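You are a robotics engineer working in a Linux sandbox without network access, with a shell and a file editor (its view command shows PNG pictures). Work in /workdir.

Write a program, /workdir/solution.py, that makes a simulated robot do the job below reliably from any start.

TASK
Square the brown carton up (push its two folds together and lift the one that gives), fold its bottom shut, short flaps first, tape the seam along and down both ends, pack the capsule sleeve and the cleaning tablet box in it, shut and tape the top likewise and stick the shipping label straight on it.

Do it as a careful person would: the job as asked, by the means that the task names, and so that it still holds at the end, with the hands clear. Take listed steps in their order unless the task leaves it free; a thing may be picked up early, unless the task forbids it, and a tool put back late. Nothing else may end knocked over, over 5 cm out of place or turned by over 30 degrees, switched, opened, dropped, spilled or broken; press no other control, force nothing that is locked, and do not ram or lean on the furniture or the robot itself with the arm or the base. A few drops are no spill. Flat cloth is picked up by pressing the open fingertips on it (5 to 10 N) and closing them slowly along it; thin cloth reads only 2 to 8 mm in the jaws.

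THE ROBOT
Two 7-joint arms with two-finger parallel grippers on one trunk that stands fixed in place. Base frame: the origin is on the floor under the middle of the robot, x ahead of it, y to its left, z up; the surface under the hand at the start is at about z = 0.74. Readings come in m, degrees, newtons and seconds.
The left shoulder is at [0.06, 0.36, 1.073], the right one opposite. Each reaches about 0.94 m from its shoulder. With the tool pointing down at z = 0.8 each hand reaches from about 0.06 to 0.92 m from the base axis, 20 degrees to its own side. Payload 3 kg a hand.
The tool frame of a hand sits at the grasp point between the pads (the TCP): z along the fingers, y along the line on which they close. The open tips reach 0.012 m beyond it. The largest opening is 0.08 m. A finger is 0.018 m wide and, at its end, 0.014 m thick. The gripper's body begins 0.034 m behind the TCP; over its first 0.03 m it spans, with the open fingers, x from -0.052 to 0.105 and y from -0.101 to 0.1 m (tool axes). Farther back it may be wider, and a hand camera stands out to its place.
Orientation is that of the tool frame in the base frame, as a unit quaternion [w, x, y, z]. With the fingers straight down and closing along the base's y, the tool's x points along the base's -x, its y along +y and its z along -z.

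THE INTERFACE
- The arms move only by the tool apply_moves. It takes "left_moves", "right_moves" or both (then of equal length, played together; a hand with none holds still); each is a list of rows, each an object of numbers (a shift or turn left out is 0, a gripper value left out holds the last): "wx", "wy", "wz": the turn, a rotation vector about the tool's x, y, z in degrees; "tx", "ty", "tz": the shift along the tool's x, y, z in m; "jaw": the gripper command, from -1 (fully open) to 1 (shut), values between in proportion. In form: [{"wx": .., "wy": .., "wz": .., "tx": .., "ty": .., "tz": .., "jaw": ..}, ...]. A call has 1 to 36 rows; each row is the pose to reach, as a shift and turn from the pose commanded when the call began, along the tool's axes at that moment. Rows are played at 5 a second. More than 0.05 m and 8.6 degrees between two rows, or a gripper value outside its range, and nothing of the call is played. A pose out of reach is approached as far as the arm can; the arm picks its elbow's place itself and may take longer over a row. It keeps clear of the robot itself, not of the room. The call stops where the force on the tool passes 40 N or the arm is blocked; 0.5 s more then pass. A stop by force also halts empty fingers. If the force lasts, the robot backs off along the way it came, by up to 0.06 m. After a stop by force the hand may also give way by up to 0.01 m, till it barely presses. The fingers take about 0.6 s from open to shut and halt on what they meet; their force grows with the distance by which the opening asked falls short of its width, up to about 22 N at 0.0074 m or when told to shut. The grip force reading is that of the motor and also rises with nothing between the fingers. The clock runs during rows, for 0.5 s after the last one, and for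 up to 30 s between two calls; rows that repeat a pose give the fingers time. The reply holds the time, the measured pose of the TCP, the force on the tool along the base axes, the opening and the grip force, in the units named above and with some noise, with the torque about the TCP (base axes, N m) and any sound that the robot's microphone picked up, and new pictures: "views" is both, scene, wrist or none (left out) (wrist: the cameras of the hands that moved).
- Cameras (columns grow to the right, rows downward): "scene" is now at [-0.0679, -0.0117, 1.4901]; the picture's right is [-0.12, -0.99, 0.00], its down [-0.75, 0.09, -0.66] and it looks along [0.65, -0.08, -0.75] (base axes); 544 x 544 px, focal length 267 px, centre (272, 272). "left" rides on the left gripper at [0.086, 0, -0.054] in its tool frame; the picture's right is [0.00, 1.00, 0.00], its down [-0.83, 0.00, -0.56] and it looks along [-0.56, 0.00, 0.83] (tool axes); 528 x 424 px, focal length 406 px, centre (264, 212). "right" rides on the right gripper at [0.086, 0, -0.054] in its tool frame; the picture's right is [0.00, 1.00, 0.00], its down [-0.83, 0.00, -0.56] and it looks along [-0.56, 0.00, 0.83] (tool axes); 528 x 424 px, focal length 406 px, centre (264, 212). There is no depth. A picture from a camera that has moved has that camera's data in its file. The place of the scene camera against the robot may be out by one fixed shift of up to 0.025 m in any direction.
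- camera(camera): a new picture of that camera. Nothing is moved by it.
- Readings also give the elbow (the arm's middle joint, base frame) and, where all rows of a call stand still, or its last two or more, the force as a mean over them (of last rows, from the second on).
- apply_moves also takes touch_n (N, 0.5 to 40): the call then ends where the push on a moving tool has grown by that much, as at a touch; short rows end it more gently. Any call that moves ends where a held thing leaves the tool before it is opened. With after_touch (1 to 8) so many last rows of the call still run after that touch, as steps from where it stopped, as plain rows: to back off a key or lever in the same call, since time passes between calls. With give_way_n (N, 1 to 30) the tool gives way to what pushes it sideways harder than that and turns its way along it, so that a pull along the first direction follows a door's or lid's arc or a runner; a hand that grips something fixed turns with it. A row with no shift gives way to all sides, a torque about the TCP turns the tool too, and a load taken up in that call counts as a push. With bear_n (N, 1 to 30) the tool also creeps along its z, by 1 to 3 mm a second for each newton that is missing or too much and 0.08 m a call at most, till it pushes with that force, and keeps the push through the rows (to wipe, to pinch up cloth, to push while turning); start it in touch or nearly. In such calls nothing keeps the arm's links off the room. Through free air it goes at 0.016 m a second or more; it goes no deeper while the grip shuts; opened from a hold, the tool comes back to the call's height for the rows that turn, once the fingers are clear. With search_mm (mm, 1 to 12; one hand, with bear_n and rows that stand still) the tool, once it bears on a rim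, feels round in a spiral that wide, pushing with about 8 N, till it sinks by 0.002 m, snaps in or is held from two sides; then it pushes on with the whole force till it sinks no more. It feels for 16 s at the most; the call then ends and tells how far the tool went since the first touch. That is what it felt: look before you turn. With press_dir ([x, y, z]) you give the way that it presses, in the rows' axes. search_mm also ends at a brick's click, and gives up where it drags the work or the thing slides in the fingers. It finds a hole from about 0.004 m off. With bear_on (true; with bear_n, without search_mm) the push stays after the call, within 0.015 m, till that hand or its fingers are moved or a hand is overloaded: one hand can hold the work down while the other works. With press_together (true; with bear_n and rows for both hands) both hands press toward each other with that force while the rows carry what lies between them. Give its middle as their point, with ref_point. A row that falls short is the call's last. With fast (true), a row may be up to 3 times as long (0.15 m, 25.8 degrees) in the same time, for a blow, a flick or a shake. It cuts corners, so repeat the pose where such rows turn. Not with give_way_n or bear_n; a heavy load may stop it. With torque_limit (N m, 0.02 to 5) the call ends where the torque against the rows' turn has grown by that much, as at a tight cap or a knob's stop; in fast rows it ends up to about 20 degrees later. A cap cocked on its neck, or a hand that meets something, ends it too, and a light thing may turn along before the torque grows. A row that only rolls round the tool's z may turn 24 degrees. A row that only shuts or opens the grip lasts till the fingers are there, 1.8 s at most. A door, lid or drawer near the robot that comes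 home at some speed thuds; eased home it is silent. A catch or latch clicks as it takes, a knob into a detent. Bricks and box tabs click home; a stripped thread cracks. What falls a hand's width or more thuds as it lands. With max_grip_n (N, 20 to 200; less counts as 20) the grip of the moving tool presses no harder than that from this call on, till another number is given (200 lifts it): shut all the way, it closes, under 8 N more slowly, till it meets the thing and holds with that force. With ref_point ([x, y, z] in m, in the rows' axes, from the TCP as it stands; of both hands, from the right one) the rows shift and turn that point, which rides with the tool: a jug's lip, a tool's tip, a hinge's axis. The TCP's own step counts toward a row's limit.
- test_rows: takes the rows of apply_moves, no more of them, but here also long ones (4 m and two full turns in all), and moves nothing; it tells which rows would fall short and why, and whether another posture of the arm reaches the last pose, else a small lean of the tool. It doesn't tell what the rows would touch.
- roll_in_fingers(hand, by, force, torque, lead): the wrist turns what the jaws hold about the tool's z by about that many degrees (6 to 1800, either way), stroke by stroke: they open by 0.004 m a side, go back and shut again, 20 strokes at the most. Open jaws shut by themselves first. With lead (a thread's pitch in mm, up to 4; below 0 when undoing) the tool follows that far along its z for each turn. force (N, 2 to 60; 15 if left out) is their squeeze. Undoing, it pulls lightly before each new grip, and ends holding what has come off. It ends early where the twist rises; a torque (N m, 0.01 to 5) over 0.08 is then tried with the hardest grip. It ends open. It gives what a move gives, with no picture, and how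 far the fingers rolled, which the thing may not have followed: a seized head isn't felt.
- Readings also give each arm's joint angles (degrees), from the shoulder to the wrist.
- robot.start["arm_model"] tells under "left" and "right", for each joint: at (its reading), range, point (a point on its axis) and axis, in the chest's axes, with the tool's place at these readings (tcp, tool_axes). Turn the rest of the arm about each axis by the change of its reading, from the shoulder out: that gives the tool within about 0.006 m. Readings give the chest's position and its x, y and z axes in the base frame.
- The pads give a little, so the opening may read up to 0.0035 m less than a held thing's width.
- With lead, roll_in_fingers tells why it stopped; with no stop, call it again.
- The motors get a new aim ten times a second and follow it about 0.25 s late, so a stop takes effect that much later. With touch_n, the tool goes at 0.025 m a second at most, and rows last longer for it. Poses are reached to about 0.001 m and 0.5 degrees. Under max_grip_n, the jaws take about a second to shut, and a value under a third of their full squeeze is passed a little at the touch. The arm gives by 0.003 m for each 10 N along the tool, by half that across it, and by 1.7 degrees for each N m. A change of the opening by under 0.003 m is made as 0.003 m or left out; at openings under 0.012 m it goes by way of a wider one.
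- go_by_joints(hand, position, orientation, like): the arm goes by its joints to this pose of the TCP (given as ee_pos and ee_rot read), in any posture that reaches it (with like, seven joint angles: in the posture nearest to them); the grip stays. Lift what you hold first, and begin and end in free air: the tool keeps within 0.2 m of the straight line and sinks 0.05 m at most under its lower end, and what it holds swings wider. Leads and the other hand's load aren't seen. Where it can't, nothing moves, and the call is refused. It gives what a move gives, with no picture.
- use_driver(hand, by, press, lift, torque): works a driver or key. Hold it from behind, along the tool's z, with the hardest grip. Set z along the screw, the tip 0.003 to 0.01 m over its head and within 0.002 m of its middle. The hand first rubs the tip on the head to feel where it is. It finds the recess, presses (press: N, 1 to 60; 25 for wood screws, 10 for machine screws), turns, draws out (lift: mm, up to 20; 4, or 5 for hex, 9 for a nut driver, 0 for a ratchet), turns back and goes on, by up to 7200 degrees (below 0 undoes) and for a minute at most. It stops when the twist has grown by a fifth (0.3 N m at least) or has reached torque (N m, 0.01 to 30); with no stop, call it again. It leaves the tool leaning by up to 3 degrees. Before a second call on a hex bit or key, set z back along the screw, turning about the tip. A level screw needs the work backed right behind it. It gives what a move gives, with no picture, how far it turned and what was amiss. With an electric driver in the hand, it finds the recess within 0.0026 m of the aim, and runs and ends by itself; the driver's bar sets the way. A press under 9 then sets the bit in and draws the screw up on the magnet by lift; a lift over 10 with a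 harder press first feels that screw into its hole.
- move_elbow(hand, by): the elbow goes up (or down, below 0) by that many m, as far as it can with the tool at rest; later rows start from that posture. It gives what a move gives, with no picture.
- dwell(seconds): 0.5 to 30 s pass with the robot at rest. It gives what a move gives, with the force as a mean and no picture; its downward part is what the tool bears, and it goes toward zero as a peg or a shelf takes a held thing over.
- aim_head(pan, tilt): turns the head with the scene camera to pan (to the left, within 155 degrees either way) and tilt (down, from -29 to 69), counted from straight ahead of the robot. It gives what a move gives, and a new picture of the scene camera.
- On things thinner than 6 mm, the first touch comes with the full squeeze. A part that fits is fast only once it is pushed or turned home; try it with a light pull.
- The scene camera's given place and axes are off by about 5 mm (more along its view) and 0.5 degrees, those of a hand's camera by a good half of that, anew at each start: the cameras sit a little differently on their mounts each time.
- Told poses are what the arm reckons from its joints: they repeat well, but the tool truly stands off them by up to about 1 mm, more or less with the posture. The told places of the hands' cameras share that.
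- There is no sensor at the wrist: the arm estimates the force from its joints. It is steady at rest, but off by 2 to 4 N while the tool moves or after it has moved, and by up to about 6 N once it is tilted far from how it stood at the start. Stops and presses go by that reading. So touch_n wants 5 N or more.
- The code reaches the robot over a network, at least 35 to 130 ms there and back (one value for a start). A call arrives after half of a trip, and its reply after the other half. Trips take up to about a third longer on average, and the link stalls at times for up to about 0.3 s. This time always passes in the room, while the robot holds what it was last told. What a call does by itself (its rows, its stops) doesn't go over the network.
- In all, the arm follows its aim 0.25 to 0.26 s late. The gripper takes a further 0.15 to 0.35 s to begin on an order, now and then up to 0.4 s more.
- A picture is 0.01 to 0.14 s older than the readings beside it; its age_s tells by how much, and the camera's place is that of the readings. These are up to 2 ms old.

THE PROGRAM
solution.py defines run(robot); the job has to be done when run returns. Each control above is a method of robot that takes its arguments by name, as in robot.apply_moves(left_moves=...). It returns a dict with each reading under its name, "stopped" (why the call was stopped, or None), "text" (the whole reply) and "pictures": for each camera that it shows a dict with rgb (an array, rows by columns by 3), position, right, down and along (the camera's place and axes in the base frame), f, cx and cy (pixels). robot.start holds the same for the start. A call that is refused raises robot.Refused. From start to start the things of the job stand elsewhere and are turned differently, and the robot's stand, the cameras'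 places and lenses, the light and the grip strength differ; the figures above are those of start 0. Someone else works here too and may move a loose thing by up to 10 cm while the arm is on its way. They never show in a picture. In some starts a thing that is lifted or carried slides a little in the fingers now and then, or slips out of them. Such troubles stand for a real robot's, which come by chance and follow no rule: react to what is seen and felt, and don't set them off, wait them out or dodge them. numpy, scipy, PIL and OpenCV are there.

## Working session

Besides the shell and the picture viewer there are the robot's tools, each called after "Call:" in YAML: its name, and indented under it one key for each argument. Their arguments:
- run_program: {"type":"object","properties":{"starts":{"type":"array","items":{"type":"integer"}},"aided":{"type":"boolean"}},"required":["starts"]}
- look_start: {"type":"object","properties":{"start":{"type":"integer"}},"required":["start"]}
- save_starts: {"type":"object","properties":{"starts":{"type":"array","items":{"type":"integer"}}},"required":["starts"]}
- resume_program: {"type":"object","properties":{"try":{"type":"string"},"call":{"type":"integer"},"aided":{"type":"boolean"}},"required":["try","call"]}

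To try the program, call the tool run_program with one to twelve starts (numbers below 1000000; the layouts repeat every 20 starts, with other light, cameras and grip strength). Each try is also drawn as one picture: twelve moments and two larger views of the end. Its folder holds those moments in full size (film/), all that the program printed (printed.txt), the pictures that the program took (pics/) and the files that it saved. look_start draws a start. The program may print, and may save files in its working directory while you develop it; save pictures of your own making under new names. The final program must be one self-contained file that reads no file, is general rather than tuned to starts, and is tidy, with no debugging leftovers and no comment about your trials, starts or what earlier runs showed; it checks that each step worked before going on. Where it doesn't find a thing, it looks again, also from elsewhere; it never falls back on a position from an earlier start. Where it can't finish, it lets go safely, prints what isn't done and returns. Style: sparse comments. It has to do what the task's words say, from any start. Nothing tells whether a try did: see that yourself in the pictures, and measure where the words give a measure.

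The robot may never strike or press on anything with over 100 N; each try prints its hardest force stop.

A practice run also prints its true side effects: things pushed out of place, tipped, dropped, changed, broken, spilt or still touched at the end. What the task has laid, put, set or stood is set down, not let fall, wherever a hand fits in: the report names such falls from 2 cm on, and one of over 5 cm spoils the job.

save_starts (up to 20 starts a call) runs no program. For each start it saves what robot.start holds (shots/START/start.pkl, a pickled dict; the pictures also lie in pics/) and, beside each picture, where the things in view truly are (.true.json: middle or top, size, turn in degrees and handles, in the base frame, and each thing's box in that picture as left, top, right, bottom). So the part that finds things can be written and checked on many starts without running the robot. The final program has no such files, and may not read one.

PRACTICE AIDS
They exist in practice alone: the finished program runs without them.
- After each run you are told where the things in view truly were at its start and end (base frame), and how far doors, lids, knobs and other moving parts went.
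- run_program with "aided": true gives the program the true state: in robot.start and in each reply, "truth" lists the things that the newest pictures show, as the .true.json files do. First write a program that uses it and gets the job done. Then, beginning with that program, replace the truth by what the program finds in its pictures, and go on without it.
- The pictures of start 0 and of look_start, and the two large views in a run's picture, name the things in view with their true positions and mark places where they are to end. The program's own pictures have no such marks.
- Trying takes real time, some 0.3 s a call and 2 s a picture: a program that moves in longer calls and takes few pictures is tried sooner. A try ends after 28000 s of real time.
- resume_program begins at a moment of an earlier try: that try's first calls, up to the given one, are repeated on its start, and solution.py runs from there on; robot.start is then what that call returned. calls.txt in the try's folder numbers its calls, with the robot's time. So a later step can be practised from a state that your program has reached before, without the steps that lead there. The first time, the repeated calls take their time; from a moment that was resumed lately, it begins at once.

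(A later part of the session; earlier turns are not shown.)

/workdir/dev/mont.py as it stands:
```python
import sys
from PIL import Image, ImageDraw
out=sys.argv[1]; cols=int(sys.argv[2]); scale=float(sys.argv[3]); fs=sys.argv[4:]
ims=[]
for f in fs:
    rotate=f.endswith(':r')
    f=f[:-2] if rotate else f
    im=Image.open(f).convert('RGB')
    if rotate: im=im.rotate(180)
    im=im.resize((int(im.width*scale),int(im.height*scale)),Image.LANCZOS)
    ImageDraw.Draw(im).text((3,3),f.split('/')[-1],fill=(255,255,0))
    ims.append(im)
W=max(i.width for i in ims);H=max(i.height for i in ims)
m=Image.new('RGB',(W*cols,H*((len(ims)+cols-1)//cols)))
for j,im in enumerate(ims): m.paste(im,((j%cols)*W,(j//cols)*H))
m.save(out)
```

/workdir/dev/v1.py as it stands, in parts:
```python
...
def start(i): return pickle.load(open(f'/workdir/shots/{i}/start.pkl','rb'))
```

Call:
run_program:
  starts: [7000,7001,7002,7003,7004,7005,7006,7007,7008,7009]

```text
start 7000: the program ran to its end; ended at 998 s after 395 calls; force stops 0; side effects: capsule sleeve was let fall 2 cm into its place; cleaning tablet box was let fall 3 cm into its place; picture: runs/157_start7000/film.png
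truly, at the start (base frame, m): capsule sleeve middle [0.685, -0.079, 0.76], turned 74.0 degrees; brown carton inside top [0.386, -0.099, 0.813], turned -95.0 degrees; cleaning tablet box middle [0.661, -0.278, 0.757], turned -146.0 degrees; shipping label middle [0.53, 0.156, 0.815], turned -104.0 degrees; label feeder middle [0.555, 0.15, 0.777], turned -104.0 degrees; red tape gun middle [0.567, -0.469, 0.769], turned -1.0 degrees; brown carton right top flap middle [0.498, -0.279, 0.744], turned to -0.0 degrees (shut 90.0, open 0.0); brown carton back top flap middle [0.504, -0.249, 0.751], turned to 0.0 degrees (shut 90.0, open 0.0); long dark post middle [0.615, 0.355, 0.832], turned -90.0 degrees; brown carton back wall middle [0.418, -0.242, 0.751], turned to 178.0 degrees (shut 90.0, open 0.0); long dark post middle [0.615, 0.405, 0.832], turned -90.0 degrees; brown carton back bottom flap middle [0.332, -0.235, 0.751], turned to 0.0 degrees (shut 90.0, open 0.0); brass thumb nut middle [0.535, 0.36, 0.75], turned -90.0 degrees; brown carton front top flap middle [0.516, -0.11, 0.742], turned to 0.0 degrees (shut 90.0, open 0.0); brown carton left top flap middle [0.515, -0.08, 0.748], turned to 0.0 degrees (shut 90.0, open 0.0); short pale post middle [0.615, 0.455, 0.818], turned -90.0 degrees
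truly, at the end (base frame, m): brown carton middle [0.511, -0.169, 0.792], turned -90.0 degrees; shipping label middle [0.467, -0.171, 0.845], turned 1.0 degrees; brown carton right top flap middle [0.44, -0.235, 0.839], turned to 90.0 degrees (shut 90.0, open 0.0); long dark post middle [0.615, 0.355, 0.832], turned -90.0 degrees; long dark post middle [0.615, 0.405, 0.832], turned -90.0 degrees; brown carton right wall middle [0.44, -0.271, 0.792], turned to 89.8 degrees (shut 90.0, open 0.0); pale shelf middle [0.42, 0.47, 0.745], turned -90.0 degrees; brass thumb nut middle [0.535, 0.415, 0.75], turned -90.0 degrees; short pale post middle [0.615, 0.455, 0.818], turned -90.0 degrees; red tape gun middle [0.571, -0.465, 0.769], turned -1.0 degrees; brown carton back top flap middle [0.403, -0.169, 0.843], turned to 90.3 degrees (shut 90.0, open 0.0); short pale post middle [0.615, 0.505, 0.818], turned -90.0 degrees; folded orange t-shirt middle [0.522, -0.685, 0.791], turned -90.0 degrees; brown carton front top flap middle [0.476, -0.169, 0.843], turned to 90.3 degrees (shut 90.0, open 0.0); post rack middle [0.615, 0.43, 0.758], turned -90.0 degrees; folded orange t-shirt middle [0.522, -0.69, 0.771], turned -89.0 degrees
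truly, parts that move: brown carton right top flap turns from 90 (shut) to 0 (open) degrees: -0 at the start, -0 to 90 on the way, 90 at the end; brown carton back top flap turns from 90 (shut) to 0 (open) degrees: 0 at the start, -111.3 to 90.3 on the way, 90.3 at the end; brown carton back wall turns from 90 (shut) to 0 (open) degrees: 178 at the start, 47.4 to 178 on the way, 90.2 at the end; brown carton back bottom flap turns from 90 (shut) to 0 (open) degrees: 0 at the start, 0 to 90.4 on the way, 90 at the end; brown carton front top flap turns from 90 (shut) to 0 (open) degrees: 0 at the start, -111.3 to 90.3 on the way, 90.3 at the end; brown carton left top flap turns from 90 (shut) to 0 (open) degrees: 0 at the start, 0 to 135.8 on the way, 90 at the end; brown carton left wall turns from 90 (shut) to 0 (open) degrees: 2 at the start, 2 to 132.6 on the way, 89.8 at the end; brown carton front bottom flap turns from 90 (shut) to 0 (open) degrees: 0 at the start, 0 to 90.4 on the way, 90 at the end
The job is done.

start 7001: the program ran to its end; ended at 1201 s after 547 calls; force stops 2, the hardest at 57 N; side effects: order label is still touched; capsule sleeve was let fall 2 cm into its place; cleaning tablet box was let fall 3 cm into its place; picture: runs/157_start7001/film.png
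truly, at the start (base frame, m): capsule sleeve middle [0.601, 0.11, 0.76], turned -64.0 degrees; brown carton inside top [0.351, 0.055, 0.813], turned -68.0 degrees; cleaning tablet box middle [0.61, -0.183, 0.757], turned -57.0 degrees; shipping label middle [0.474, 0.31, 0.815], turned -96.0 degrees; long dark post middle [0.565, 0.455, 0.832], turned -90.0 degrees; long dark post middle [0.565, 0.505, 0.832], turned -90.0 degrees; label feeder middle [0.5, 0.307, 0.777], turned -96.0 degrees; brass thumb nut middle [0.485, 0.46, 0.75], turned -90.0 degrees; short pale post middle [0.565, 0.555, 0.818], turned -90.0 degrees; brass thumb nut middle [0.485, 0.515, 0.75], turned -90.0 degrees; post rack middle [0.565, 0.53, 0.758], turned -90.0 degrees; short pale post middle [0.565, 0.605, 0.818], turned -90.0 degrees; brown carton left top flap middle [0.458, 0.131, 0.748], turned to 0.0 degrees (shut 90.0, open 0.0); leaflet middle [0.801, -0.139, 0.873], turned -97.0 degrees; pale shelf middle [0.37, 0.57, 0.745], turned -90.0 degrees; brown carton back top flap middle [0.525, -0.025, 0.751], turned to 0.0 degrees (shut 90.0, open 0.0)
truly, at the end (base frame, m): brown carton middle [0.496, -0.058, 0.792], turned -90.0 degrees; shipping label middle [0.388, -0.5, 1.006], turned 0.0 degrees; folded orange t-shirt middle [0.471, -0.585, 0.791], turned -90.0 degrees; long dark post middle [0.565, 0.455, 0.832], turned -90.0 degrees; label feeder middle [0.5, 0.307, 0.777], turned -96.0 degrees; red tape gun middle [0.421, -0.335, 0.769], turned 3.0 degrees; long dark post middle [0.565, 0.505, 0.832], turned -90.0 degrees; folded orange t-shirt middle [0.472, -0.59, 0.771], turned -89.0 degrees; brass thumb nut middle [0.485, 0.46, 0.75], turned -90.0 degrees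; folded orange t-shirt middle [0.47, -0.583, 0.75], turned -91.0 degrees; brass thumb nut middle [0.485, 0.515, 0.75], turned -90.0 degrees; short pale post middle [0.565, 0.555, 0.818], turned -90.0 degrees; pale shelf middle [0.37, 0.57, 0.745], turned -90.0 degrees; post rack middle [0.565, 0.53, 0.758], turned -90.0 degrees; short pale post middle [0.565, 0.605, 0.818], turned -90.0 degrees; brown carton left wall middle [0.424, 0.043, 0.792], turned to 89.8 degrees (shut 90.0, open 0.0)
truly, parts that move: brown carton left top flap turns from 90 (shut) to 0 (open) degrees: 0 at the start, 0 to 135.3 on the way, 90 at the end; brown carton back top flap turns from 90 (shut) to 0 (open) degrees: 0 at the start, -112.6 to 90.4 on the way, 90.3 at the end; brown carton left wall turns from 90 (shut) to 0 (open) degrees: 2 at the start, 2 to 132.3 on the way, 89.8 at the end; brown carton left bottom flap turns from 90 (shut) to 0 (open) degrees: 0 at the start, 0 to 150.5 on the way, 89.7 at the end; brown carton front top flap turns from 90 (shut) to 0 (open) degrees: 0 at the start, -111.2 to 90.3 on the way, 90.3 at the end; brown carton right bottom flap turns from 90 (shut) to 0 (open) degrees: -0 at the start, -0 to 92 on the way, 89.7 at the end; brown carton back bottom flap turns from 90 (shut) to 0 (open) degrees: 0 at the start, 0 to 90.4 on the way, 90 at the end; brown carton right wall turns from 90 (shut) to 0 (open) degrees: 2 at the start, 2 to 132.3 on the way, 89.8 at the end
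Trouble in the step 'stick the label on': the arm was stopped: stopped in row 9 (right hand): the force on the tool passed its limit at 40 N (the readings are from after the stop); the commanded pose is now the measured one
Trouble in the step 'stick the label on': the label wasn't found
Trouble in the step 'stick the label on': the label wasn't found
Trouble in the step 'stick the label on': the label wasn't found
Trouble in the step 'stick the label on': the label wasn't found
Trouble in the step 'stick the label on': the label wasn't found
Trouble in the step 'stick the label on': the label wasn't found
Trouble in the step 'stick the label on': the label wasn't found
Not done: stick the label on

start 7002: the program ran to its end; ended at 964 s after 386 calls; force stops 0; side effects: cleaning tablet box was let fall 3 cm into its place; picture: runs/157_start7002/film.png
truly, at the start (base frame, m): capsule sleeve middle [0.585, -0.047, 0.76], turned -64.0 degrees; brown carton inside top [0.355, -0.203, 0.813], turned -83.0 degrees; cleaning tablet box middle [0.607, -0.299, 0.757], turned 63.0 degrees; shipping label middle [0.427, 0.176, 0.815], turned -120.0 degrees; brown carton back wall middle [0.416, -0.336, 0.751], turned to 178.0 degrees (shut 90.0, open 0.0); brown carton back top flap middle [0.501, -0.326, 0.751], turned to 0.0 degrees (shut 90.0, open 0.0); red tape gun middle [0.455, -0.5, 0.769], turned -1.0 degrees; brown carton back bottom flap middle [0.33, -0.347, 0.751], turned to 0.0 degrees (shut 90.0, open 0.0); label feeder middle [0.449, 0.163, 0.777], turned -120.0 degrees; leaflet middle [0.783, -0.169, 0.873], turned -86.0 degrees; brown carton front top flap middle [0.485, -0.187, 0.742], turned to 0.0 degrees (shut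 90.0, open 0.0); long dark post middle [0.565, 0.305, 0.832], turned -90.0 degrees; brown carton left wall middle [0.395, -0.168, 0.748], turned to 2.0 degrees (shut 90.0, open 0.0); brown carton left top flap middle [0.477, -0.158, 0.748], turned to 0.0 degrees (shut 90.0, open 0.0); brown carton front bottom flap middle [0.313, -0.208, 0.742], turned to 0.0 degrees (shut 90.0, open 0.0); brown carton left bottom flap middle [0.313, -0.178, 0.748], turned to 0.0 degrees (shut 90.0, open 0.0)
truly, at the end (base frame, m): brown carton middle [0.53, -0.15, 0.792], turned -86.0 degrees; shipping label middle [0.484, -0.15, 0.845], turned 4.0 degrees; long dark post middle [0.565, 0.355, 0.832], turned -90.0 degrees; long dark post middle [0.565, 0.305, 0.832], turned -90.0 degrees; red tape gun middle [0.457, -0.501, 0.769], turned -1.0 degrees; short pale post middle [0.565, 0.405, 0.818], turned -90.0 degrees; pale shelf middle [0.37, 0.42, 0.745], turned -90.0 degrees; short pale post middle [0.565, 0.455, 0.818], turned -90.0 degrees; brown carton right top flap middle [0.463, -0.221, 0.839], turned to 90.0 degrees (shut 90.0, open 0.0); brown carton right wall middle [0.465, -0.257, 0.792], turned to 89.8 degrees (shut 90.0, open 0.0); label feeder middle [0.449, 0.163, 0.777], turned -120.0 degrees; post rack middle [0.565, 0.38, 0.758], turned -90.0 degrees; small carafe middle [0.395, 0.565, 0.774], turned -90.0 degrees; brown carton back top flap middle [0.422, -0.158, 0.843], turned to 90.3 degrees (shut 90.0, open 0.0); brown carton front top flap middle [0.494, -0.153, 0.843], turned to 90.3 degrees (shut 90.0, open 0.0); folded orange t-shirt middle [0.472, -0.735, 0.791], turned -90.0 degrees
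truly, parts that move: brown carton back wall turns from 90 (shut) to 0 (open) degrees: 178 at the start, 47.8 to 178 on the way, 90.2 at the end; brown carton back top flap turns from 90 (shut) to 0 (open) degrees: 0 at the start, -112.3 to 90.3 on the way, 90.3 at the end; brown carton back bottom flap turns from 90 (shut) to 0 (open) degrees: 0 at the start, 0 to 90.3 on the way, 90 at the end; brown carton front top flap turns from 90 (shut) to 0 (open) degrees: 0 at the start, -110.5 to 90.3 on the way, 90.3 at the end; brown carton left wall turns from 90 (shut) to 0 (open) degrees: 2 at the start, 2 to 132.2 on the way, 89.8 at the end; brown carton left top flap turns from 90 (shut) to 0 (open) degrees: 0 at the start, 0 to 135.9 on the way, 90 at the end; brown carton front bottom flap turns from 90 (shut) to 0 (open) degrees: 0 at the start, 0 to 90.4 on the way, 90 at the end; brown carton left bottom flap turns from 90 (shut) to 0 (open) degrees: 0 at the start, 0 to 150.5 on the way, 89.7 at the end
The job is done.

start 7003: the program ran to its end; ended at 999 s after 385 calls; force stops 0; side effects: cleaning tablet box was let fall 3 cm into its place; picture: runs/157_start7003/film.png
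truly, at the start (base frame, m): brown carton middle [0.47, 0.075, 0.742], turned -117.0 degrees; capsule sleeve middle [0.656, 0.066, 0.76], turned 103.0 degrees; brown carton inside top [0.43, 0.095, 0.813], turned -117.0 degrees; cleaning tablet box middle [0.574, -0.223, 0.757], turned -79.0 degrees; shipping label middle [0.632, 0.253, 0.815], turned -71.0 degrees; long dark post middle [0.615, 0.455, 0.832], turned -90.0 degrees; long dark post middle [0.615, 0.505, 0.832], turned -90.0 degrees; label feeder middle [0.657, 0.261, 0.777], turned -71.0 degrees; red tape gun middle [0.521, -0.382, 0.769], turned -4.0 degrees; short pale post middle [0.615, 0.555, 0.818], turned -90.0 degrees; brown carton back top flap middle [0.484, -0.089, 0.751], turned to 0.0 degrees (shut 90.0, open 0.0); leaflet middle [0.825, -0.147, 0.873], turned -86.0 degrees; brass thumb nut middle [0.535, 0.46, 0.75], turned -90.0 degrees; brass thumb nut middle [0.535, 0.515, 0.75], turned -90.0 degrees; post rack middle [0.615, 0.53, 0.758], turned -90.0 degrees; short pale post middle [0.615, 0.605, 0.818], turned -90.0 degrees
truly, at the end (base frame, m): brown carton middle [0.498, -0.069, 0.792], turned -93.0 degrees; shipping label middle [0.454, -0.07, 0.845], turned -2.0 degrees; folded orange t-shirt middle [0.522, -0.585, 0.791], turned -90.0 degrees; long dark post middle [0.615, 0.455, 0.832], turned -90.0 degrees; folded orange t-shirt middle [0.522, -0.59, 0.771], turned -89.0 degrees; red tape gun middle [0.525, -0.381, 0.769], turned -4.0 degrees; long dark post middle [0.615, 0.505, 0.832], turned -90.0 degrees; folded orange t-shirt middle [0.521, -0.583, 0.75], turned -91.0 degrees; pale shelf middle [0.42, 0.57, 0.745], turned -90.0 degrees; short pale post middle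 [0.615, 0.555, 0.818], turned -90.0 degrees; brown carton right top flap middle [0.423, -0.131, 0.839], turned to 90.0 degrees (shut 90.0, open 0.0); brown carton right wall middle [0.421, -0.167, 0.792], turned to 89.8 degrees (shut 90.0, open 0.0); label feeder middle [0.657, 0.261, 0.777], turned -71.0 degrees; post rack middle [0.615, 0.53, 0.758], turned -90.0 degrees; brown carton left wall middle [0.432, 0.037, 0.792], turned to 89.8 degrees (shut 90.0, open 0.0); short pale post middle [0.615, 0.605, 0.818], turned -90.0 degrees
truly, parts that move: brown carton back top flap turns from 90 (shut) to 0 (open) degrees: 0 at the start, -111.8 to 90.4 on the way, 90.3 at the end; brown carton left bottom flap turns from 90 (shut) to 0 (open) degrees: 0 at the start, 0 to 152.4 on the way, 89.7 at the end; brown carton front bottom flap turns from 90 (shut) to 0 (open) degrees: 0 at the start, 0 to 90.4 on the way, 90 at the end; brown carton left wall turns from 90 (shut) to 0 (open) degrees: 2 at the start, 2 to 131.8 on the way, 89.8 at the end; brown carton back bottom flap turns from 90 (shut) to 0 (open) degrees: 0 at the start, 0 to 90.4 on the way, 90 at the end; brown carton right top flap turns from 90 (shut) to 0 (open) degrees: -0 at the start, -1.3 to 90 on the way, 90 at the end; brown carton right wall turns from 90 (shut) to 0 (open) degrees: 2 at the start, 2 to 89.9 on the way, 89.8 at the end; brown carton back wall turns from 90 (shut) to 0 (open) degrees: 178 at the start, 48.2 to 178 on the way, 90.2 at the end
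The job is done.

start 7004: the program ran to its end; ended at 985 s after 378 calls; force stops 0; side effects: cleaning tablet box was let fall 2 cm into its place; picture: runs/157_start7004/film.png
truly, at the start (base frame, m): capsule sleeve middle [0.433, 0.242, 0.76], turned 18.0 degrees; brown carton inside top [0.365, -0.022, 0.813], turned -75.0 degrees; cleaning tablet box middle [0.658, -0.224, 0.757], turned -37.0 degrees; shipping label middle [0.601, 0.17, 0.815], turned -115.0 degrees; brown carton back wall middle [0.445, -0.145, 0.751], turned to 178.0 degrees (shut 90.0, open 0.0); brown carton back top flap middle [0.528, -0.123, 0.751], turned to 0.0 degrees (shut 90.0, open 0.0); brown carton back bottom flap middle [0.361, -0.168, 0.751], turned to 0.0 degrees (shut 90.0, open 0.0); label feeder middle [0.625, 0.159, 0.777], turned -115.0 degrees; long dark post middle [0.615, 0.455, 0.832], turned -90.0 degrees; red tape gun middle [0.566, -0.374, 0.769], turned -3.0 degrees; brown carton front top flap middle [0.491, 0.012, 0.742], turned to 0.0 degrees (shut 90.0, open 0.0); long dark post middle [0.615, 0.505, 0.832], turned -90.0 degrees; brown carton left wall middle [0.4, 0.019, 0.748], turned to 2.0 degrees (shut 90.0, open 0.0); brown carton front bottom flap middle [0.325, -0.033, 0.742], turned to 0.0 degrees (shut 90.0, open 0.0); brown carton left top flap middle [0.48, 0.04, 0.748], turned to 0.0 degrees (shut 90.0, open 0.0); brass thumb nut middle [0.535, 0.46, 0.75], turned -90.0 degrees
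truly, at the end (base frame, m): brown carton middle [0.492, -0.111, 0.792], turned -91.0 degrees; shipping label middle [0.449, -0.108, 0.845], turned -1.0 degrees; folded orange t-shirt middle [0.521, -0.585, 0.791], turned -90.0 degrees; long dark post middle [0.615, 0.455, 0.832], turned -90.0 degrees; folded orange t-shirt middle [0.522, -0.59, 0.771], turned -89.0 degrees; long dark post middle [0.615, 0.505, 0.832], turned -90.0 degrees; brown carton right top flap middle [0.419, -0.177, 0.839], turned to 90.0 degrees (shut 90.0, open 0.0); brass thumb nut middle [0.535, 0.46, 0.75], turned -90.0 degrees; folded orange t-shirt middle [0.52, -0.583, 0.75], turned -91.0 degrees; brown carton right wall middle [0.419, -0.213, 0.792], turned to 89.8 degrees (shut 90.0, open 0.0); red tape gun middle [0.569, -0.375, 0.769], turned -3.0 degrees; brass thumb nut middle [0.535, 0.515, 0.75], turned -90.0 degrees; pale shelf middle [0.42, 0.57, 0.745], turned -90.0 degrees; short pale post middle [0.615, 0.555, 0.818], turned -90.0 degrees; brown carton back top flap middle [0.384, -0.111, 0.843], turned to 90.3 degrees (shut 90.0, open 0.0); brown carton front top flap middle [0.456, -0.111, 0.843], turned to 90.3 degrees (shut 90.0, open 0.0)
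truly, parts that move: brown carton back wall turns from 90 (shut) to 0 (open) degrees: 178 at the start, 48.3 to 178 on the way, 90.2 at the end; brown carton back top flap turns from 90 (shut) to 0 (open) degrees: 0 at the start, -111.3 to 90.3 on the way, 90.3 at the end; brown carton back bottom flap turns from 90 (shut) to 0 (open) degrees: 0 at the start, 0 to 90.4 on the way, 90 at the end; brown carton front top flap turns from 90 (shut) to 0 (open) degrees: 0 at the start, -110.9 to 90.3 on the way, 90.3 at the end; brown carton left wall turns from 90 (shut) to 0 (open) degrees: 2 at the start, 2 to 131.7 on the way, 89.8 at the end; brown carton front bottom flap turns from 90 (shut) to 0 (open) degrees: 0 at the start, 0 to 90.4 on the way, 90 at the end; brown carton left top flap turns from 90 (shut) to 0 (open) degrees: 0 at the start, 0 to 135.6 on the way, 90 at the end; brown carton left bottom flap turns from 90 (shut) to 0 (open) degrees: 0 at the start, 0 to 152 on the way, 89.7 at the end
The job is done.

start 7005: the program ran to its end; ended at 1616 s after 651 calls; force stops 0; side effects: none; picture: runs/157_start7005/film.png
truly, at the start (base frame, m): brown carton middle [0.424, -0.147, 0.742], turned -84.0 degrees; capsule sleeve middle [0.49, 0.011, 0.76], turned -178.0 degrees; brown carton inside top [0.38, -0.151, 0.813], turned -84.0 degrees; cleaning tablet box middle [0.643, -0.125, 0.757], turned -69.0 degrees; shipping label middle [0.685, 0.176, 0.815], turned -102.0 degrees; brown carton back top flap middle [0.524, -0.277, 0.751], turned to 0.0 degrees (shut 90.0, open 0.0); red tape gun middle [0.494, -0.471, 0.769], turned 2.0 degrees; brown carton back wall middle [0.438, -0.286, 0.751], turned to 178.0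 degrees (shut 90.0, open 0.0); long dark post middle [0.615, 0.355, 0.832], turned -90.0 degrees; brown carton front top flap middle [0.51, -0.138, 0.742], turned to 0.0 degrees (shut 90.0, open 0.0); brown carton back bottom flap middle [0.352, -0.294, 0.751], turned to 0.0 degrees (shut 90.0, open 0.0); label feeder middle [0.711, 0.171, 0.777], turned -102.0 degrees; leaflet middle [0.83, -0.186, 0.873], turned -82.0 degrees; brown carton left top flap middle [0.503, -0.108, 0.748], turned to 0.0 degrees (shut 90.0, open 0.0); long dark post middle [0.615, 0.405, 0.832], turned -90.0 degrees; brown carton left wall middle [0.421, -0.117, 0.748], turned to 2.0 degrees (shut 90.0, open 0.0)
truly, at the end (base frame, m): brown carton middle [0.504, -0.101, 0.792], turned -92.0 degrees; shipping label middle [0.459, -0.097, 0.845], turned -1.0 degrees; red tape gun middle [0.498, -0.475, 0.769], turned 2.0 degrees; long dark post middle [0.615, 0.355, 0.832], turned -90.0 degrees; long dark post middle [0.615, 0.405, 0.832], turned -90.0 degrees; pale shelf middle [0.42, 0.47, 0.745], turned -90.0 degrees; brass thumb nut middle [0.535, 0.36, 0.75], turned -90.0 degrees; brass thumb nut middle [0.535, 0.415, 0.75], turned -90.0 degrees; short pale post middle [0.615, 0.455, 0.818], turned -90.0 degrees; steel collar middle [0.535, 0.475, 0.744], turned -90.0 degrees; brown carton right top flap middle [0.43, -0.165, 0.839], turned to 90.0 degrees (shut 90.0, open 0.0); short pale post middle [0.615, 0.505, 0.818], turned -90.0 degrees; brown carton right wall middle [0.428, -0.201, 0.792], turned to 89.7 degrees (shut 90.0, open 0.0); folded orange t-shirt middle [0.524, -0.687, 0.791], turned -91.0 degrees; steel collar middle [0.535, 0.525, 0.744], turned -90.0 degrees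; post rack middle [0.615, 0.43, 0.758], turned -90.0 degrees
truly, parts that move: brown carton back top flap turns from 90 (shut) to 0 (open) degrees: 0 at the start, -110.9 to 90.3 on the way, 90.3 at the end; brown carton back wall turns from 90 (shut) to 0 (open) degrees: 178 at the start, 47.5 to 178 on the way, 90.3 at the end; brown carton front top flap turns from 90 (shut) to 0 (open) degrees: 0 at the start, -111.4 to 90.3 on the way, 90.3 at the end; brown carton back bottom flap turns from 90 (shut) to 0 (open) degrees: 0 at the start, 0 to 90.3 on the way, 90 at the end; brown carton left top flap turns from 90 (shut) to 0 (open) degrees: 0 at the start, 0 to 134 on the way, 90 at the end; brown carton left wall turns from 90 (shut) to 0 (open) degrees: 2 at the start, 2 to 132.5 on the way, 89.7 at the end; brown carton front bottom flap turns from 90 (shut) to 0 (open) degrees: 0 at the start, 0 to 90.4 on the way, 90 at the end; brown carton left bottom flap turns from 90 (shut) to 0 (open) degrees: 0 at the start, 0 to 148.3 on the way, 89.7 at the end
Trouble in the step 'tape the top': the arm was stopped: stopped in row 5 (right hand): the held thing left the tool; the commanded pose is now the measured one
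Trouble in the step 'tape the top': the tape didn't take
Trouble in the step 'tape the top': the tape doesn't run down both ends
Trouble in the step 'tape the top': the arm was stopped: stopped in row 29 (right hand): the held thing left the tool; the commanded pose is now the measured one
The job is done.

start 7006: the program ran to its end; ended at 968 s after 370 calls; force stops 1, the hardest at 40 N; side effects: cleaning tablet box was let fall 2 cm into its place; picture: runs/157_start7006/film.png
truly, at the start (base frame, m): capsule sleeve middle [0.608, -0.057, 0.76], turned 70.0 degrees; brown carton inside top [0.355, -0.085, 0.813], turned -105.0 degrees; cleaning tablet box middle [0.575, -0.263, 0.757], turned -141.0 degrees; shipping label middle [0.416, 0.271, 0.815], turned -129.0 degrees; long dark post middle [0.565, 0.405, 0.832], turned -90.0 degrees; label feeder middle [0.437, 0.254, 0.777], turned -129.0 degrees; red tape gun middle [0.584, -0.427, 0.769], turned 0.0 degrees; long dark post middle [0.565, 0.455, 0.832], turned -90.0 degrees; brown carton back top flap middle [0.444, -0.254, 0.751], turned to 0.0 degrees (shut 90.0, open 0.0); leaflet middle [0.81, -0.038, 0.873], turned -94.0 degrees; short pale post middle [0.565, 0.505, 0.818], turned -90.0 degrees; brown carton back wall middle [0.36, -0.231, 0.751], turned to 178.0 degrees (shut 90.0, open 0.0); post rack middle [0.565, 0.48, 0.758], turned -90.0 degrees; brown carton front top flap middle [0.481, -0.119, 0.742], turned to 0.0 degrees (shut 90.0, open 0.0); brass thumb nut middle [0.485, 0.465, 0.75], turned -90.0 degrees; brown carton left top flap middle [0.485, -0.089, 0.748], turned to 0.0 degrees (shut 90.0, open 0.0)
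truly, at the end (base frame, m): brown carton middle [0.505, -0.12, 0.792], turned -90.0 degrees; shipping label middle [0.461, -0.116, 0.845], turned 1.0 degrees; long dark post middle [0.565, 0.405, 0.832], turned -90.0 degrees; label feeder middle [0.437, 0.254, 0.777], turned -129.0 degrees; long dark post middle [0.565, 0.455, 0.832], turned -90.0 degrees; folded orange t-shirt middle [0.471, -0.635, 0.791], turned -90.0 degrees; short pale post middle [0.565, 0.505, 0.818], turned -90.0 degrees; brass thumb nut middle [0.485, 0.465, 0.75], turned -90.0 degrees; folded orange t-shirt middle [0.472, -0.64, 0.771], turned -89.0 degrees; pale shelf middle [0.37, 0.52, 0.745], turned -90.0 degrees; brown carton right top flap middle [0.432, -0.186, 0.839], turned to 90.0 degrees (shut 90.0, open 0.0); brown carton right wall middle [0.432, -0.221, 0.792], turned to 89.8 degrees (shut 90.0, open 0.0); folded orange t-shirt middle [0.47, -0.633, 0.75], turned -91.0 degrees; short pale post middle [0.565, 0.555, 0.818], turned -90.0 degrees; red tape gun middle [0.587, -0.428, 0.769], turned 0.0 degrees; post rack middle [0.565, 0.48, 0.758], turned -90.0 degrees
truly, parts that move: brown carton back top flap turns from 90 (shut) to 0 (open) degrees: 0 at the start, -112.4 to 90.3 on the way, 90.3 at the end; brown carton back wall turns from 90 (shut) to 0 (open) degrees: 178 at the start, 47.5 to 178 on the way, 90.2 at the end; brown carton front top flap turns from 90 (shut) to 0 (open) degrees: 0 at the start, -111.5 to 90.3 on the way, 90.3 at the end; brown carton left top flap turns from 90 (shut) to 0 (open) degrees: 0 at the start, 0 to 136 on the way, 90 at the end; brown carton back bottom flap turns from 90 (shut) to 0 (open) degrees: 0 at the start, 0 to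 90.4 on the way, 90 at the end; brown carton right wall turns from 90 (shut) to 0 (open) degrees: 2 at the start, 2 to 89.9 on the way, 89.8 at the end; brown carton left wall turns from 90 (shut) to 0 (open) degrees: 2 at the start, 2 to 132.5 on the way, 89.8 at the end; brown carton left bottom flap turns from 90 (shut) to 0 (open) degrees: 0 at the start, 0 to 149.8 on the way, 89.7 at the end
The job is done.

start 7007: the program ran to its end; ended at 966 s after 388 calls; force stops 0; side effects: capsule sleeve was let fall 2 cm into its place; cleaning tablet box was let fall 3 cm into its place; picture: runs/157_start7007/film.png
truly, at the start (base frame, m): capsule sleeve middle [0.584, 0.012, 0.76], turned -70.0 degrees; brown carton inside top [0.341, -0.098, 0.813], turned -79.0 degrees; cleaning tablet box middle [0.628, -0.201, 0.757], turned -69.0 degrees; shipping label middle [0.424, 0.202, 0.815], turned -102.0 degrees; long dark post middle [0.565, 0.405, 0.832], turned -90.0 degrees; label feeder middle [0.449, 0.197, 0.777], turned -102.0 degrees; long dark post middle [0.565, 0.455, 0.832], turned -90.0 degrees; brown carton back top flap middle [0.497, -0.21, 0.751], turned to 0.0 degrees (shut 90.0, open 0.0); red tape gun middle [0.443, -0.42, 0.769], turned 5.0 degrees; brown carton back wall middle [0.412, -0.227, 0.751], turned to 178.0 degrees (shut 90.0, open 0.0); brass thumb nut middle [0.485, 0.41, 0.75], turned -90.0 degrees; short pale post middle [0.565, 0.505, 0.818], turned -90.0 degrees; post rack middle [0.565, 0.48, 0.758], turned -90.0 degrees; brass thumb nut middle [0.485, 0.465, 0.75], turned -90.0 degrees; leaflet middle [0.806, -0.017, 0.873], turned -97.0 degrees; brown carton back bottom flap middle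 [0.327, -0.243, 0.751], turned to 0.0 degrees (shut 90.0, open 0.0)
truly, at the end (base frame, m): brown carton middle [0.511, -0.126, 0.792], turned -93.0 degrees; shipping label middle [0.467, -0.12, 0.845], turned -3.0 degrees; long dark post middle [0.565, 0.405, 0.832], turned -90.0 degrees; long dark post middle [0.565, 0.455, 0.832], turned -90.0 degrees; red tape gun middle [0.446, -0.416, 0.769], turned 5.0 degrees; folded orange t-shirt middle [0.472, -0.635, 0.791], turned -90.0 degrees; brass thumb nut middle [0.485, 0.41, 0.75], turned -90.0 degrees; label feeder middle [0.449, 0.197, 0.777], turned -102.0 degrees; short pale post middle [0.565, 0.505, 0.818], turned -90.0 degrees; brass thumb nut middle [0.485, 0.465, 0.75], turned -90.0 degrees; folded orange t-shirt middle [0.472, -0.64, 0.771], turned -89.0 degrees; pale shelf middle [0.37, 0.52, 0.745], turned -90.0 degrees; brown carton right top flap middle [0.435, -0.189, 0.839], turned to 90.0 degrees (shut 90.0, open 0.0); brown carton right wall middle [0.433, -0.224, 0.792], turned to 89.8 degrees (shut 90.0, open 0.0); folded orange t-shirt middle [0.471, -0.633, 0.75], turned -91.0 degrees; short pale post middle [0.565, 0.555, 0.818], turned -90.0 degrees
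truly, parts that move: brown carton back top flap turns from 90 (shut) to 0 (open) degrees: 0 at the start, -111.5 to 90.3 on the way, 90.3 at the end; brown carton back wall turns from 90 (shut) to 0 (open) degrees: 178 at the start, 48 to 178 on the way, 90.2 at the end; brown carton back bottom flap turns from 90 (shut) to 0 (open) degrees: 0 at the start, 0 to 90.4 on the way, 90 at the end; brown carton right bottom flap turns from 90 (shut) to 0 (open) degrees: -0 at the start, -0 to 93 on the way, 89.7 at the end; brown carton right wall turns from 90 (shut) to 0 (open) degrees: 2 at the start, 2 to 89.8 on the way, 89.8 at the end; brown carton right top flap turns from 90 (shut) to 0 (open) degrees: -0 at the start, -0.6 to 135.6 on the way, 90 at the end; brown carton front top flap turns from 90 (shut) to 0 (open) degrees: 0 at the start, -112.3 to 90.3 on the way, 90.3 at the end; brown carton left top flap turns from 90 (shut) to 0 (open) degrees: 0 at the start, 0 to 134.2 on the way, 90 at the end
The job is done.

start 7008: the program ran to its end; ended at 963 s after 383 calls; force stops 1, the hardest at 40 N; side effects: capsule sleeve was let fall 2 cm into its place; picture: runs/157_start7008/film.png
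truly, at the start (base frame, m): capsule sleeve middle [0.59, 0.075, 0.76], turned 122.0 degrees; brown carton inside top [0.362, 0.035, 0.813], turned -99.0 degrees; cleaning tablet box middle [0.684, -0.083, 0.757], turned 78.0 degrees; shipping label middle [0.585, 0.302, 0.815], turned -95.0 degrees; label feeder middle [0.611, 0.3, 0.777], turned -95.0 degrees; long dark post middle [0.615, 0.505, 0.832], turned -90.0 degrees; brown carton back top flap middle [0.47, -0.123, 0.751], turned to 0.0 degrees (shut 90.0, open 0.0); long dark post middle [0.615, 0.555, 0.832], turned -90.0 degrees; red tape gun middle [0.546, -0.328, 0.769], turned 4.0 degrees; brass thumb nut middle [0.535, 0.51, 0.75], turned -90.0 degrees; brown carton back wall middle [0.385, -0.11, 0.751], turned to 178.0 degrees (shut 90.0, open 0.0); brown carton left top flap middle [0.492, 0.046, 0.748], turned to 0.0 degrees (shut 90.0, open 0.0); short pale post middle [0.615, 0.605, 0.818], turned -90.0 degrees; brown carton left wall middle [0.411, 0.058, 0.748], turned to 2.0 degrees (shut 90.0, open 0.0); post rack middle [0.615, 0.58, 0.758], turned -90.0 degrees; brown carton left bottom flap middle [0.329, 0.071, 0.748], turned to 0.0 degrees (shut 90.0, open 0.0)
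truly, at the end (base frame, m): brown carton middle [0.485, -0.035, 0.792], turned -88.0 degrees; shipping label middle [0.441, -0.034, 0.845], turned 2.0 degrees; folded orange t-shirt middle [0.522, -0.536, 0.791], turned -90.0 degrees; folded orange t-shirt middle [0.522, -0.541, 0.771], turned -89.0 degrees; folded orange t-shirt middle [0.52, -0.534, 0.75], turned -91.0 degrees; long dark post middle [0.615, 0.505, 0.832], turned -90.0 degrees; label feeder middle [0.611, 0.3, 0.777], turned -95.0 degrees; red tape gun middle [0.55, -0.332, 0.769], turned 4.0 degrees; long dark post middle [0.615, 0.555, 0.832], turned -90.0 degrees; brown carton left top flap middle [0.411, 0.029, 0.839], turned to 90.0 degrees (shut 90.0, open 0.0); brown carton left wall middle [0.41, 0.064, 0.792], turned to 89.8 degrees (shut 90.0, open 0.0); pale shelf middle [0.42, 0.62, 0.745], turned -90.0 degrees; brown carton right wall middle [0.416, -0.139, 0.792], turned to 89.8 degrees (shut 90.0, open 0.0); brown carton right top flap middle [0.415, -0.104, 0.839], turned to 90.0 degrees (shut 90.0, open 0.0); short pale post middle [0.615, 0.605, 0.818], turned -90.0 degrees; post rack middle [0.615, 0.58, 0.758], turned -90.0 degrees
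truly, parts that move: brown carton back top flap turns from 90 (shut) to 0 (open) degrees: 0 at the start, -111.7 to 90.3 on the way, 90.3 at the end; brown carton back wall turns from 90 (shut) to 0 (open) degrees: 178 at the start, 47.5 to 178 on the way, 90.2 at the end; brown carton left top flap turns from 90 (shut) to 0 (open) degrees: 0 at the start, 0 to 135.1 on the way, 90 at the end; brown carton left wall turns from 90 (shut) to 0 (open) degrees: 2 at the start, 2 to 132.5 on the way, 89.8 at the end; brown carton left bottom flap turns from 90 (shut) to 0 (open) degrees: 0 at the start, 0 to 152.2 on the way, 89.7 at the end; brown carton front bottom flap turns from 90 (shut) to 0 (open) degrees: 0 at the start, 0 to 90.4 on the way, 90 at the end; brown carton right top flap turns from 90 (shut) to 0 (open) degrees: -0 at the start, -0 to 90 on the way, 90 at the end; brown carton front top flap turns from 90 (shut) to 0 (open) degrees: 0 at the start, -113 to 90.3 on the way, 90.3 at the end
Trouble in the step 'pack the tablet box': the arm was stopped: stopped in row 1 (right hand): the force on the tool passed its limit at 40 N (the readings are from after the stop); the commanded pose is now the measured one
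The job is done.

start 7009: the program ran to its end; ended at 956 s after 372 calls; force stops 1, the hardest at 40 N; side effects: cleaning tablet box was let fall 3 cm into its place; picture: runs/157_start7009/film.png
truly, at the start (base frame, m): capsule sleeve middle [0.553, -0.036, 0.76], turned -96.0 degrees; brown carton inside top [0.35, -0.05, 0.813], turned -90.0 degrees; cleaning tablet box middle [0.594, -0.161, 0.757], turned -174.0 degrees; shipping label middle [0.545, 0.21, 0.815], turned -90.0 degrees; red tape gun middle [0.459, -0.426, 0.769], turned 10.0 degrees; label feeder middle [0.571, 0.21, 0.777], turned -90.0 degrees; brown carton back top flap middle [0.481, -0.19, 0.751], turned to 0.0 degrees (shut 90.0, open 0.0); long dark post middle [0.565, 0.405, 0.832], turned -90.0 degrees; brown carton back wall middle [0.395, -0.19, 0.751], turned to 178.0 degrees (shut 90.0, open 0.0); leaflet middle [0.769, -0.12, 0.873], turned -90.0 degrees; long dark post middle [0.565, 0.455, 0.832], turned -90.0 degrees; brown carton left top flap middle [0.477, -0.02, 0.748], turned to 0.0 degrees (shut 90.0, open 0.0); folded orange t-shirt middle [0.472, -0.635, 0.791], turned -90.0 degrees; brown carton back bottom flap middle [0.309, -0.19, 0.751], turned to 0.0 degrees (shut 90.0, open 0.0); folded orange t-shirt middle [0.472, -0.64, 0.771], turned -89.0 degrees; folded orange t-shirt middle [0.471, -0.633, 0.75], turned -91.0 degrees
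truly, at the end (base frame, m): brown carton middle [0.515, -0.102, 0.792], turned -84.0 degrees; shipping label middle [0.474, -0.108, 0.845], turned 7.0 degrees; long dark post middle [0.565, 0.405, 0.832], turned -90.0 degrees; long dark post middle [0.565, 0.455, 0.832], turned -90.0 degrees; red tape gun middle [0.462, -0.422, 0.769], turned 12.0 degrees; folded orange t-shirt middle [0.472, -0.635, 0.791], turned -90.0 degrees; brass thumb nut middle [0.485, 0.41, 0.75], turned -90.0 degrees; short pale post middle [0.565, 0.505, 0.818], turned -90.0 degrees; brass thumb nut middle [0.485, 0.465, 0.75], turned -90.0 degrees; folded orange t-shirt middle [0.472, -0.64, 0.771], turned -89.0 degrees; pale shelf middle [0.37, 0.52, 0.745], turned -90.0 degrees; brown carton right top flap middle [0.451, -0.175, 0.839], turned to 90.0 degrees (shut 90.0, open 0.0); folded orange t-shirt middle [0.471, -0.633, 0.75], turned -91.0 degrees; short pale post middle [0.565, 0.555, 0.818], turned -90.0 degrees; brown carton right wall middle [0.455, -0.211, 0.792], turned to 89.8 degrees (shut 90.0, open 0.0); label feeder middle [0.571, 0.21, 0.777], turned -90.0 degrees
truly, parts that move: brown carton back top flap turns from 90 (shut) to 0 (open) degrees: 0 at the start, -111.6 to 90.3 on the way, 90.2 at the end; brown carton back wall turns from 90 (shut) to 0 (open) degrees: 178 at the start, 47.2 to 178 on the way, 90.2 at the end; brown carton left top flap turns from 90 (shut) to 0 (open) degrees: 0 at the start, -0.1 to 135.6 on the way, 90 at the end; brown carton back bottom flap turns from 90 (shut) to 0 (open) degrees: 0 at the start, 0 to 90.4 on the way, 90 at the end; brown carton front top flap turns from 90 (shut) to 0 (open) degrees: 0 at the start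, -112 to 90.3 on the way, 90.3 at the end; brown carton right wall turns from 90 (shut) to 0 (open) degrees: 2 at the start, 2 to 89.9 on the way, 89.8 at the end; brown carton left wall turns from 90 (shut) to 0 (open) degrees: 2 at the start, 2 to 132.8 on the way, 89.8 at the end; brown carton front bottom flap turns from 90 (shut) to 0 (open) degrees: 0 at the start, 0 to 90.4 on the way, 90 at the end
The job is done.
```

```bash
cd /workdir; cmp solution.py final_v7.py; d=runs/157_start7001; paste <(grep camera $d/calls.txt | cut -d' ' -f1) <(ls $d/pics | grep png | grep -v ^000) | tr '\t' ':' | sed 's/.png//' | tail -n +42 | tr '\n' ' '; echo; sed -n 350,400p $d/calls.txt | tr '\n' ';'; ls $d/film
```

```text
271:316_left 281:327_left 286:332_right 291:337_left 297:344_right 338:386_left 342:391_left 343:392_right 346:395_left 353:402_right 365:415_left 369:419_left 370:420_right 373:423_left 375:425_left 378:428_right 383:433_left 388:438_right 390:440_right 395:446_left 400:451_left 401:452_right 404:455_left 406:457_left 409:460_right 412:463_left 417:468_right 420:471_left 425:477_left 426:478_right 429:481_left 431:483_left 434:486_right 437:489_left 442:494_right 445:497_left 450:502_left 451:503_right 454:506_left 456:508_left 459:512_right 462:515_left 467:520_right 470:523_left 475:528_left 476:529_right 479:532_left 481:534_left 484:537_right 487:540_left 492:545_right 495:549_left 500:554_left 501:555_right 504:558_left 506:560_left 509:563_right 512:566_left 517:571_right 520:574_left 525:579_left 526:580_right 529:584_left 533:588_left 536:591_right 541:596_left 546:601_right 
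350 876.3 s apply_moves;351 880.8 s go_by_joints;352 883.9 s apply_moves;353 884.0 s camera;354 885.2 s apply_moves;355 887.0 s apply_moves;356 889.4 s apply_moves;357 892.3 s apply_moves;358 894.0 s apply_moves;359 895.2 s apply_moves;360 899.8 s go_by_joints;361 900.9 s apply_moves;362 902.1 s apply_moves;363 904.1 s go_by_joints;364 905.8 s apply_moves;365 905.9 s camera;366 909.4 s apply_moves;367 912.8 s apply_moves;368 914.8 s apply_moves;369 914.8 s camera;370 914.9 s camera;371 919.0 s apply_moves;372 923.1 s apply_moves;373 923.2 s camera;374 926.0 s apply_moves;375 926.1 s camera;376 928.9 s apply_moves;377 930.5 s apply_moves;378 930.6 s camera;379 932.3 s apply_moves;380 933.5 s apply_moves;381 934.8 s go_by_joints;382 936.0 s apply_moves;383 936.0 s camera;384 937.6 s apply_moves;385 938.8 s apply_moves;386 940.4 s go_by_joints;387 942.2 s apply_moves;388 942.2 s camera;389 943.9 s apply_moves;390 943.9 s camera;391 946.4 s apply_moves;392 947.6 s apply_moves;393 949.5 s go_by_joints;394 951.3 s apply_moves;395 951.4 s camera;396 954.9 s apply_moves;397 956.1 s apply_moves;398 959.0 s go_by_joints;399 960.9 s apply_moves;400 961.0 s camera;00_0s.png
01_43s.png
02_81s.png
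03_125s.png
04_195s.png
05_291s.png
06_365s.png
07_509s.png
08_731s.png
09_902s.png
10_1057s.png
11_1201s.png
```

View /workdir/runs/157_start7001/film.png

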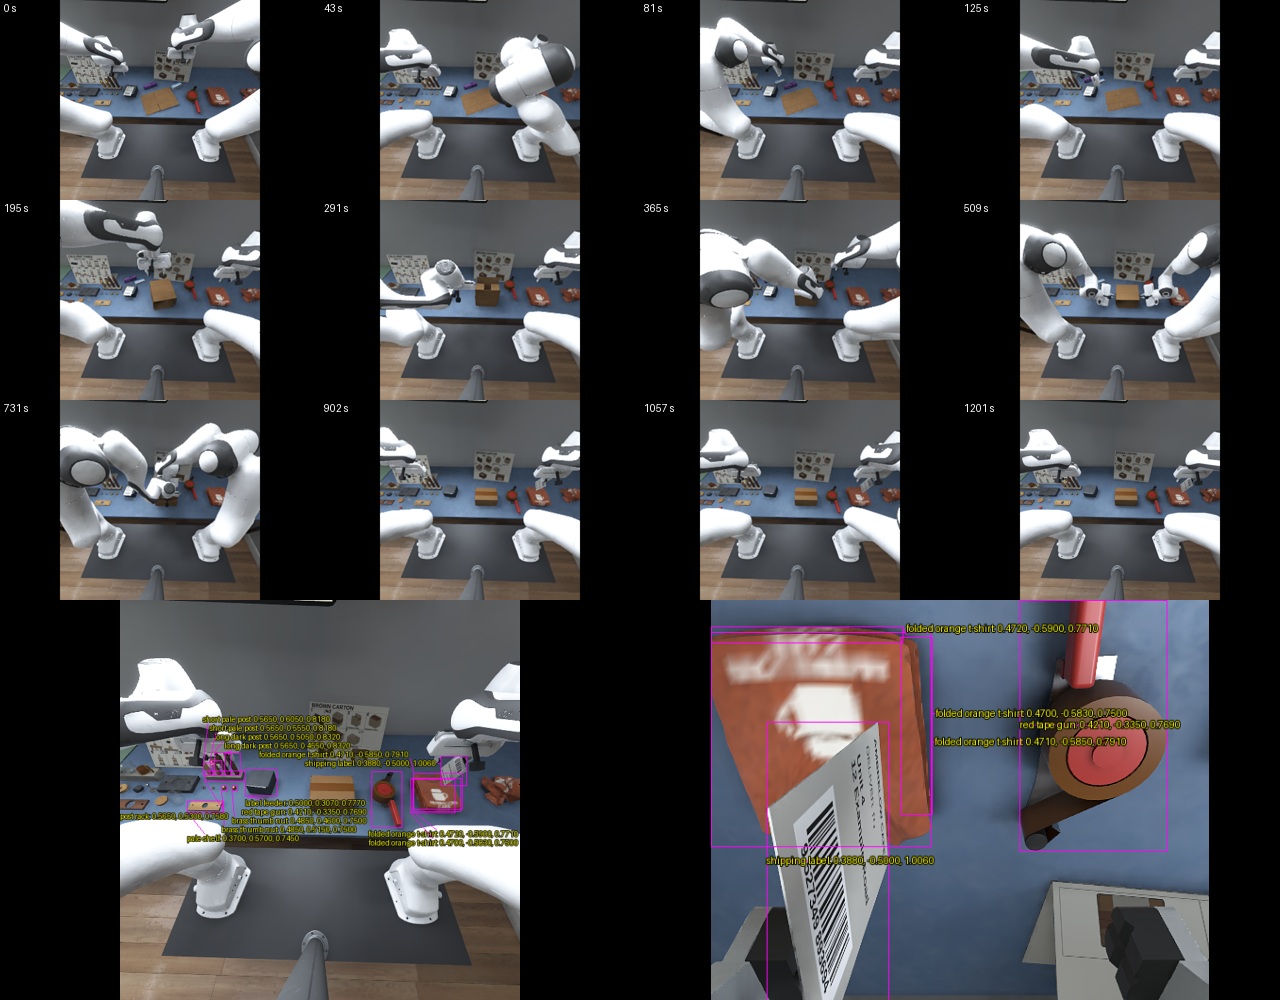

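```bash
cd /workdir && cat > solution.py <<'EOF'
def run(robot):
    print(robot.start["text"][:1800])
    for c in ("right", "left", "scene"):
        robot.camera(camera=c)
EOF
d=runs/157_start7001/pics; python dev/mont.py /tmp/m.png 3 1 $d/395_left.png $d/402_right.png $d/415_left.png
```

```text
(no output)
```

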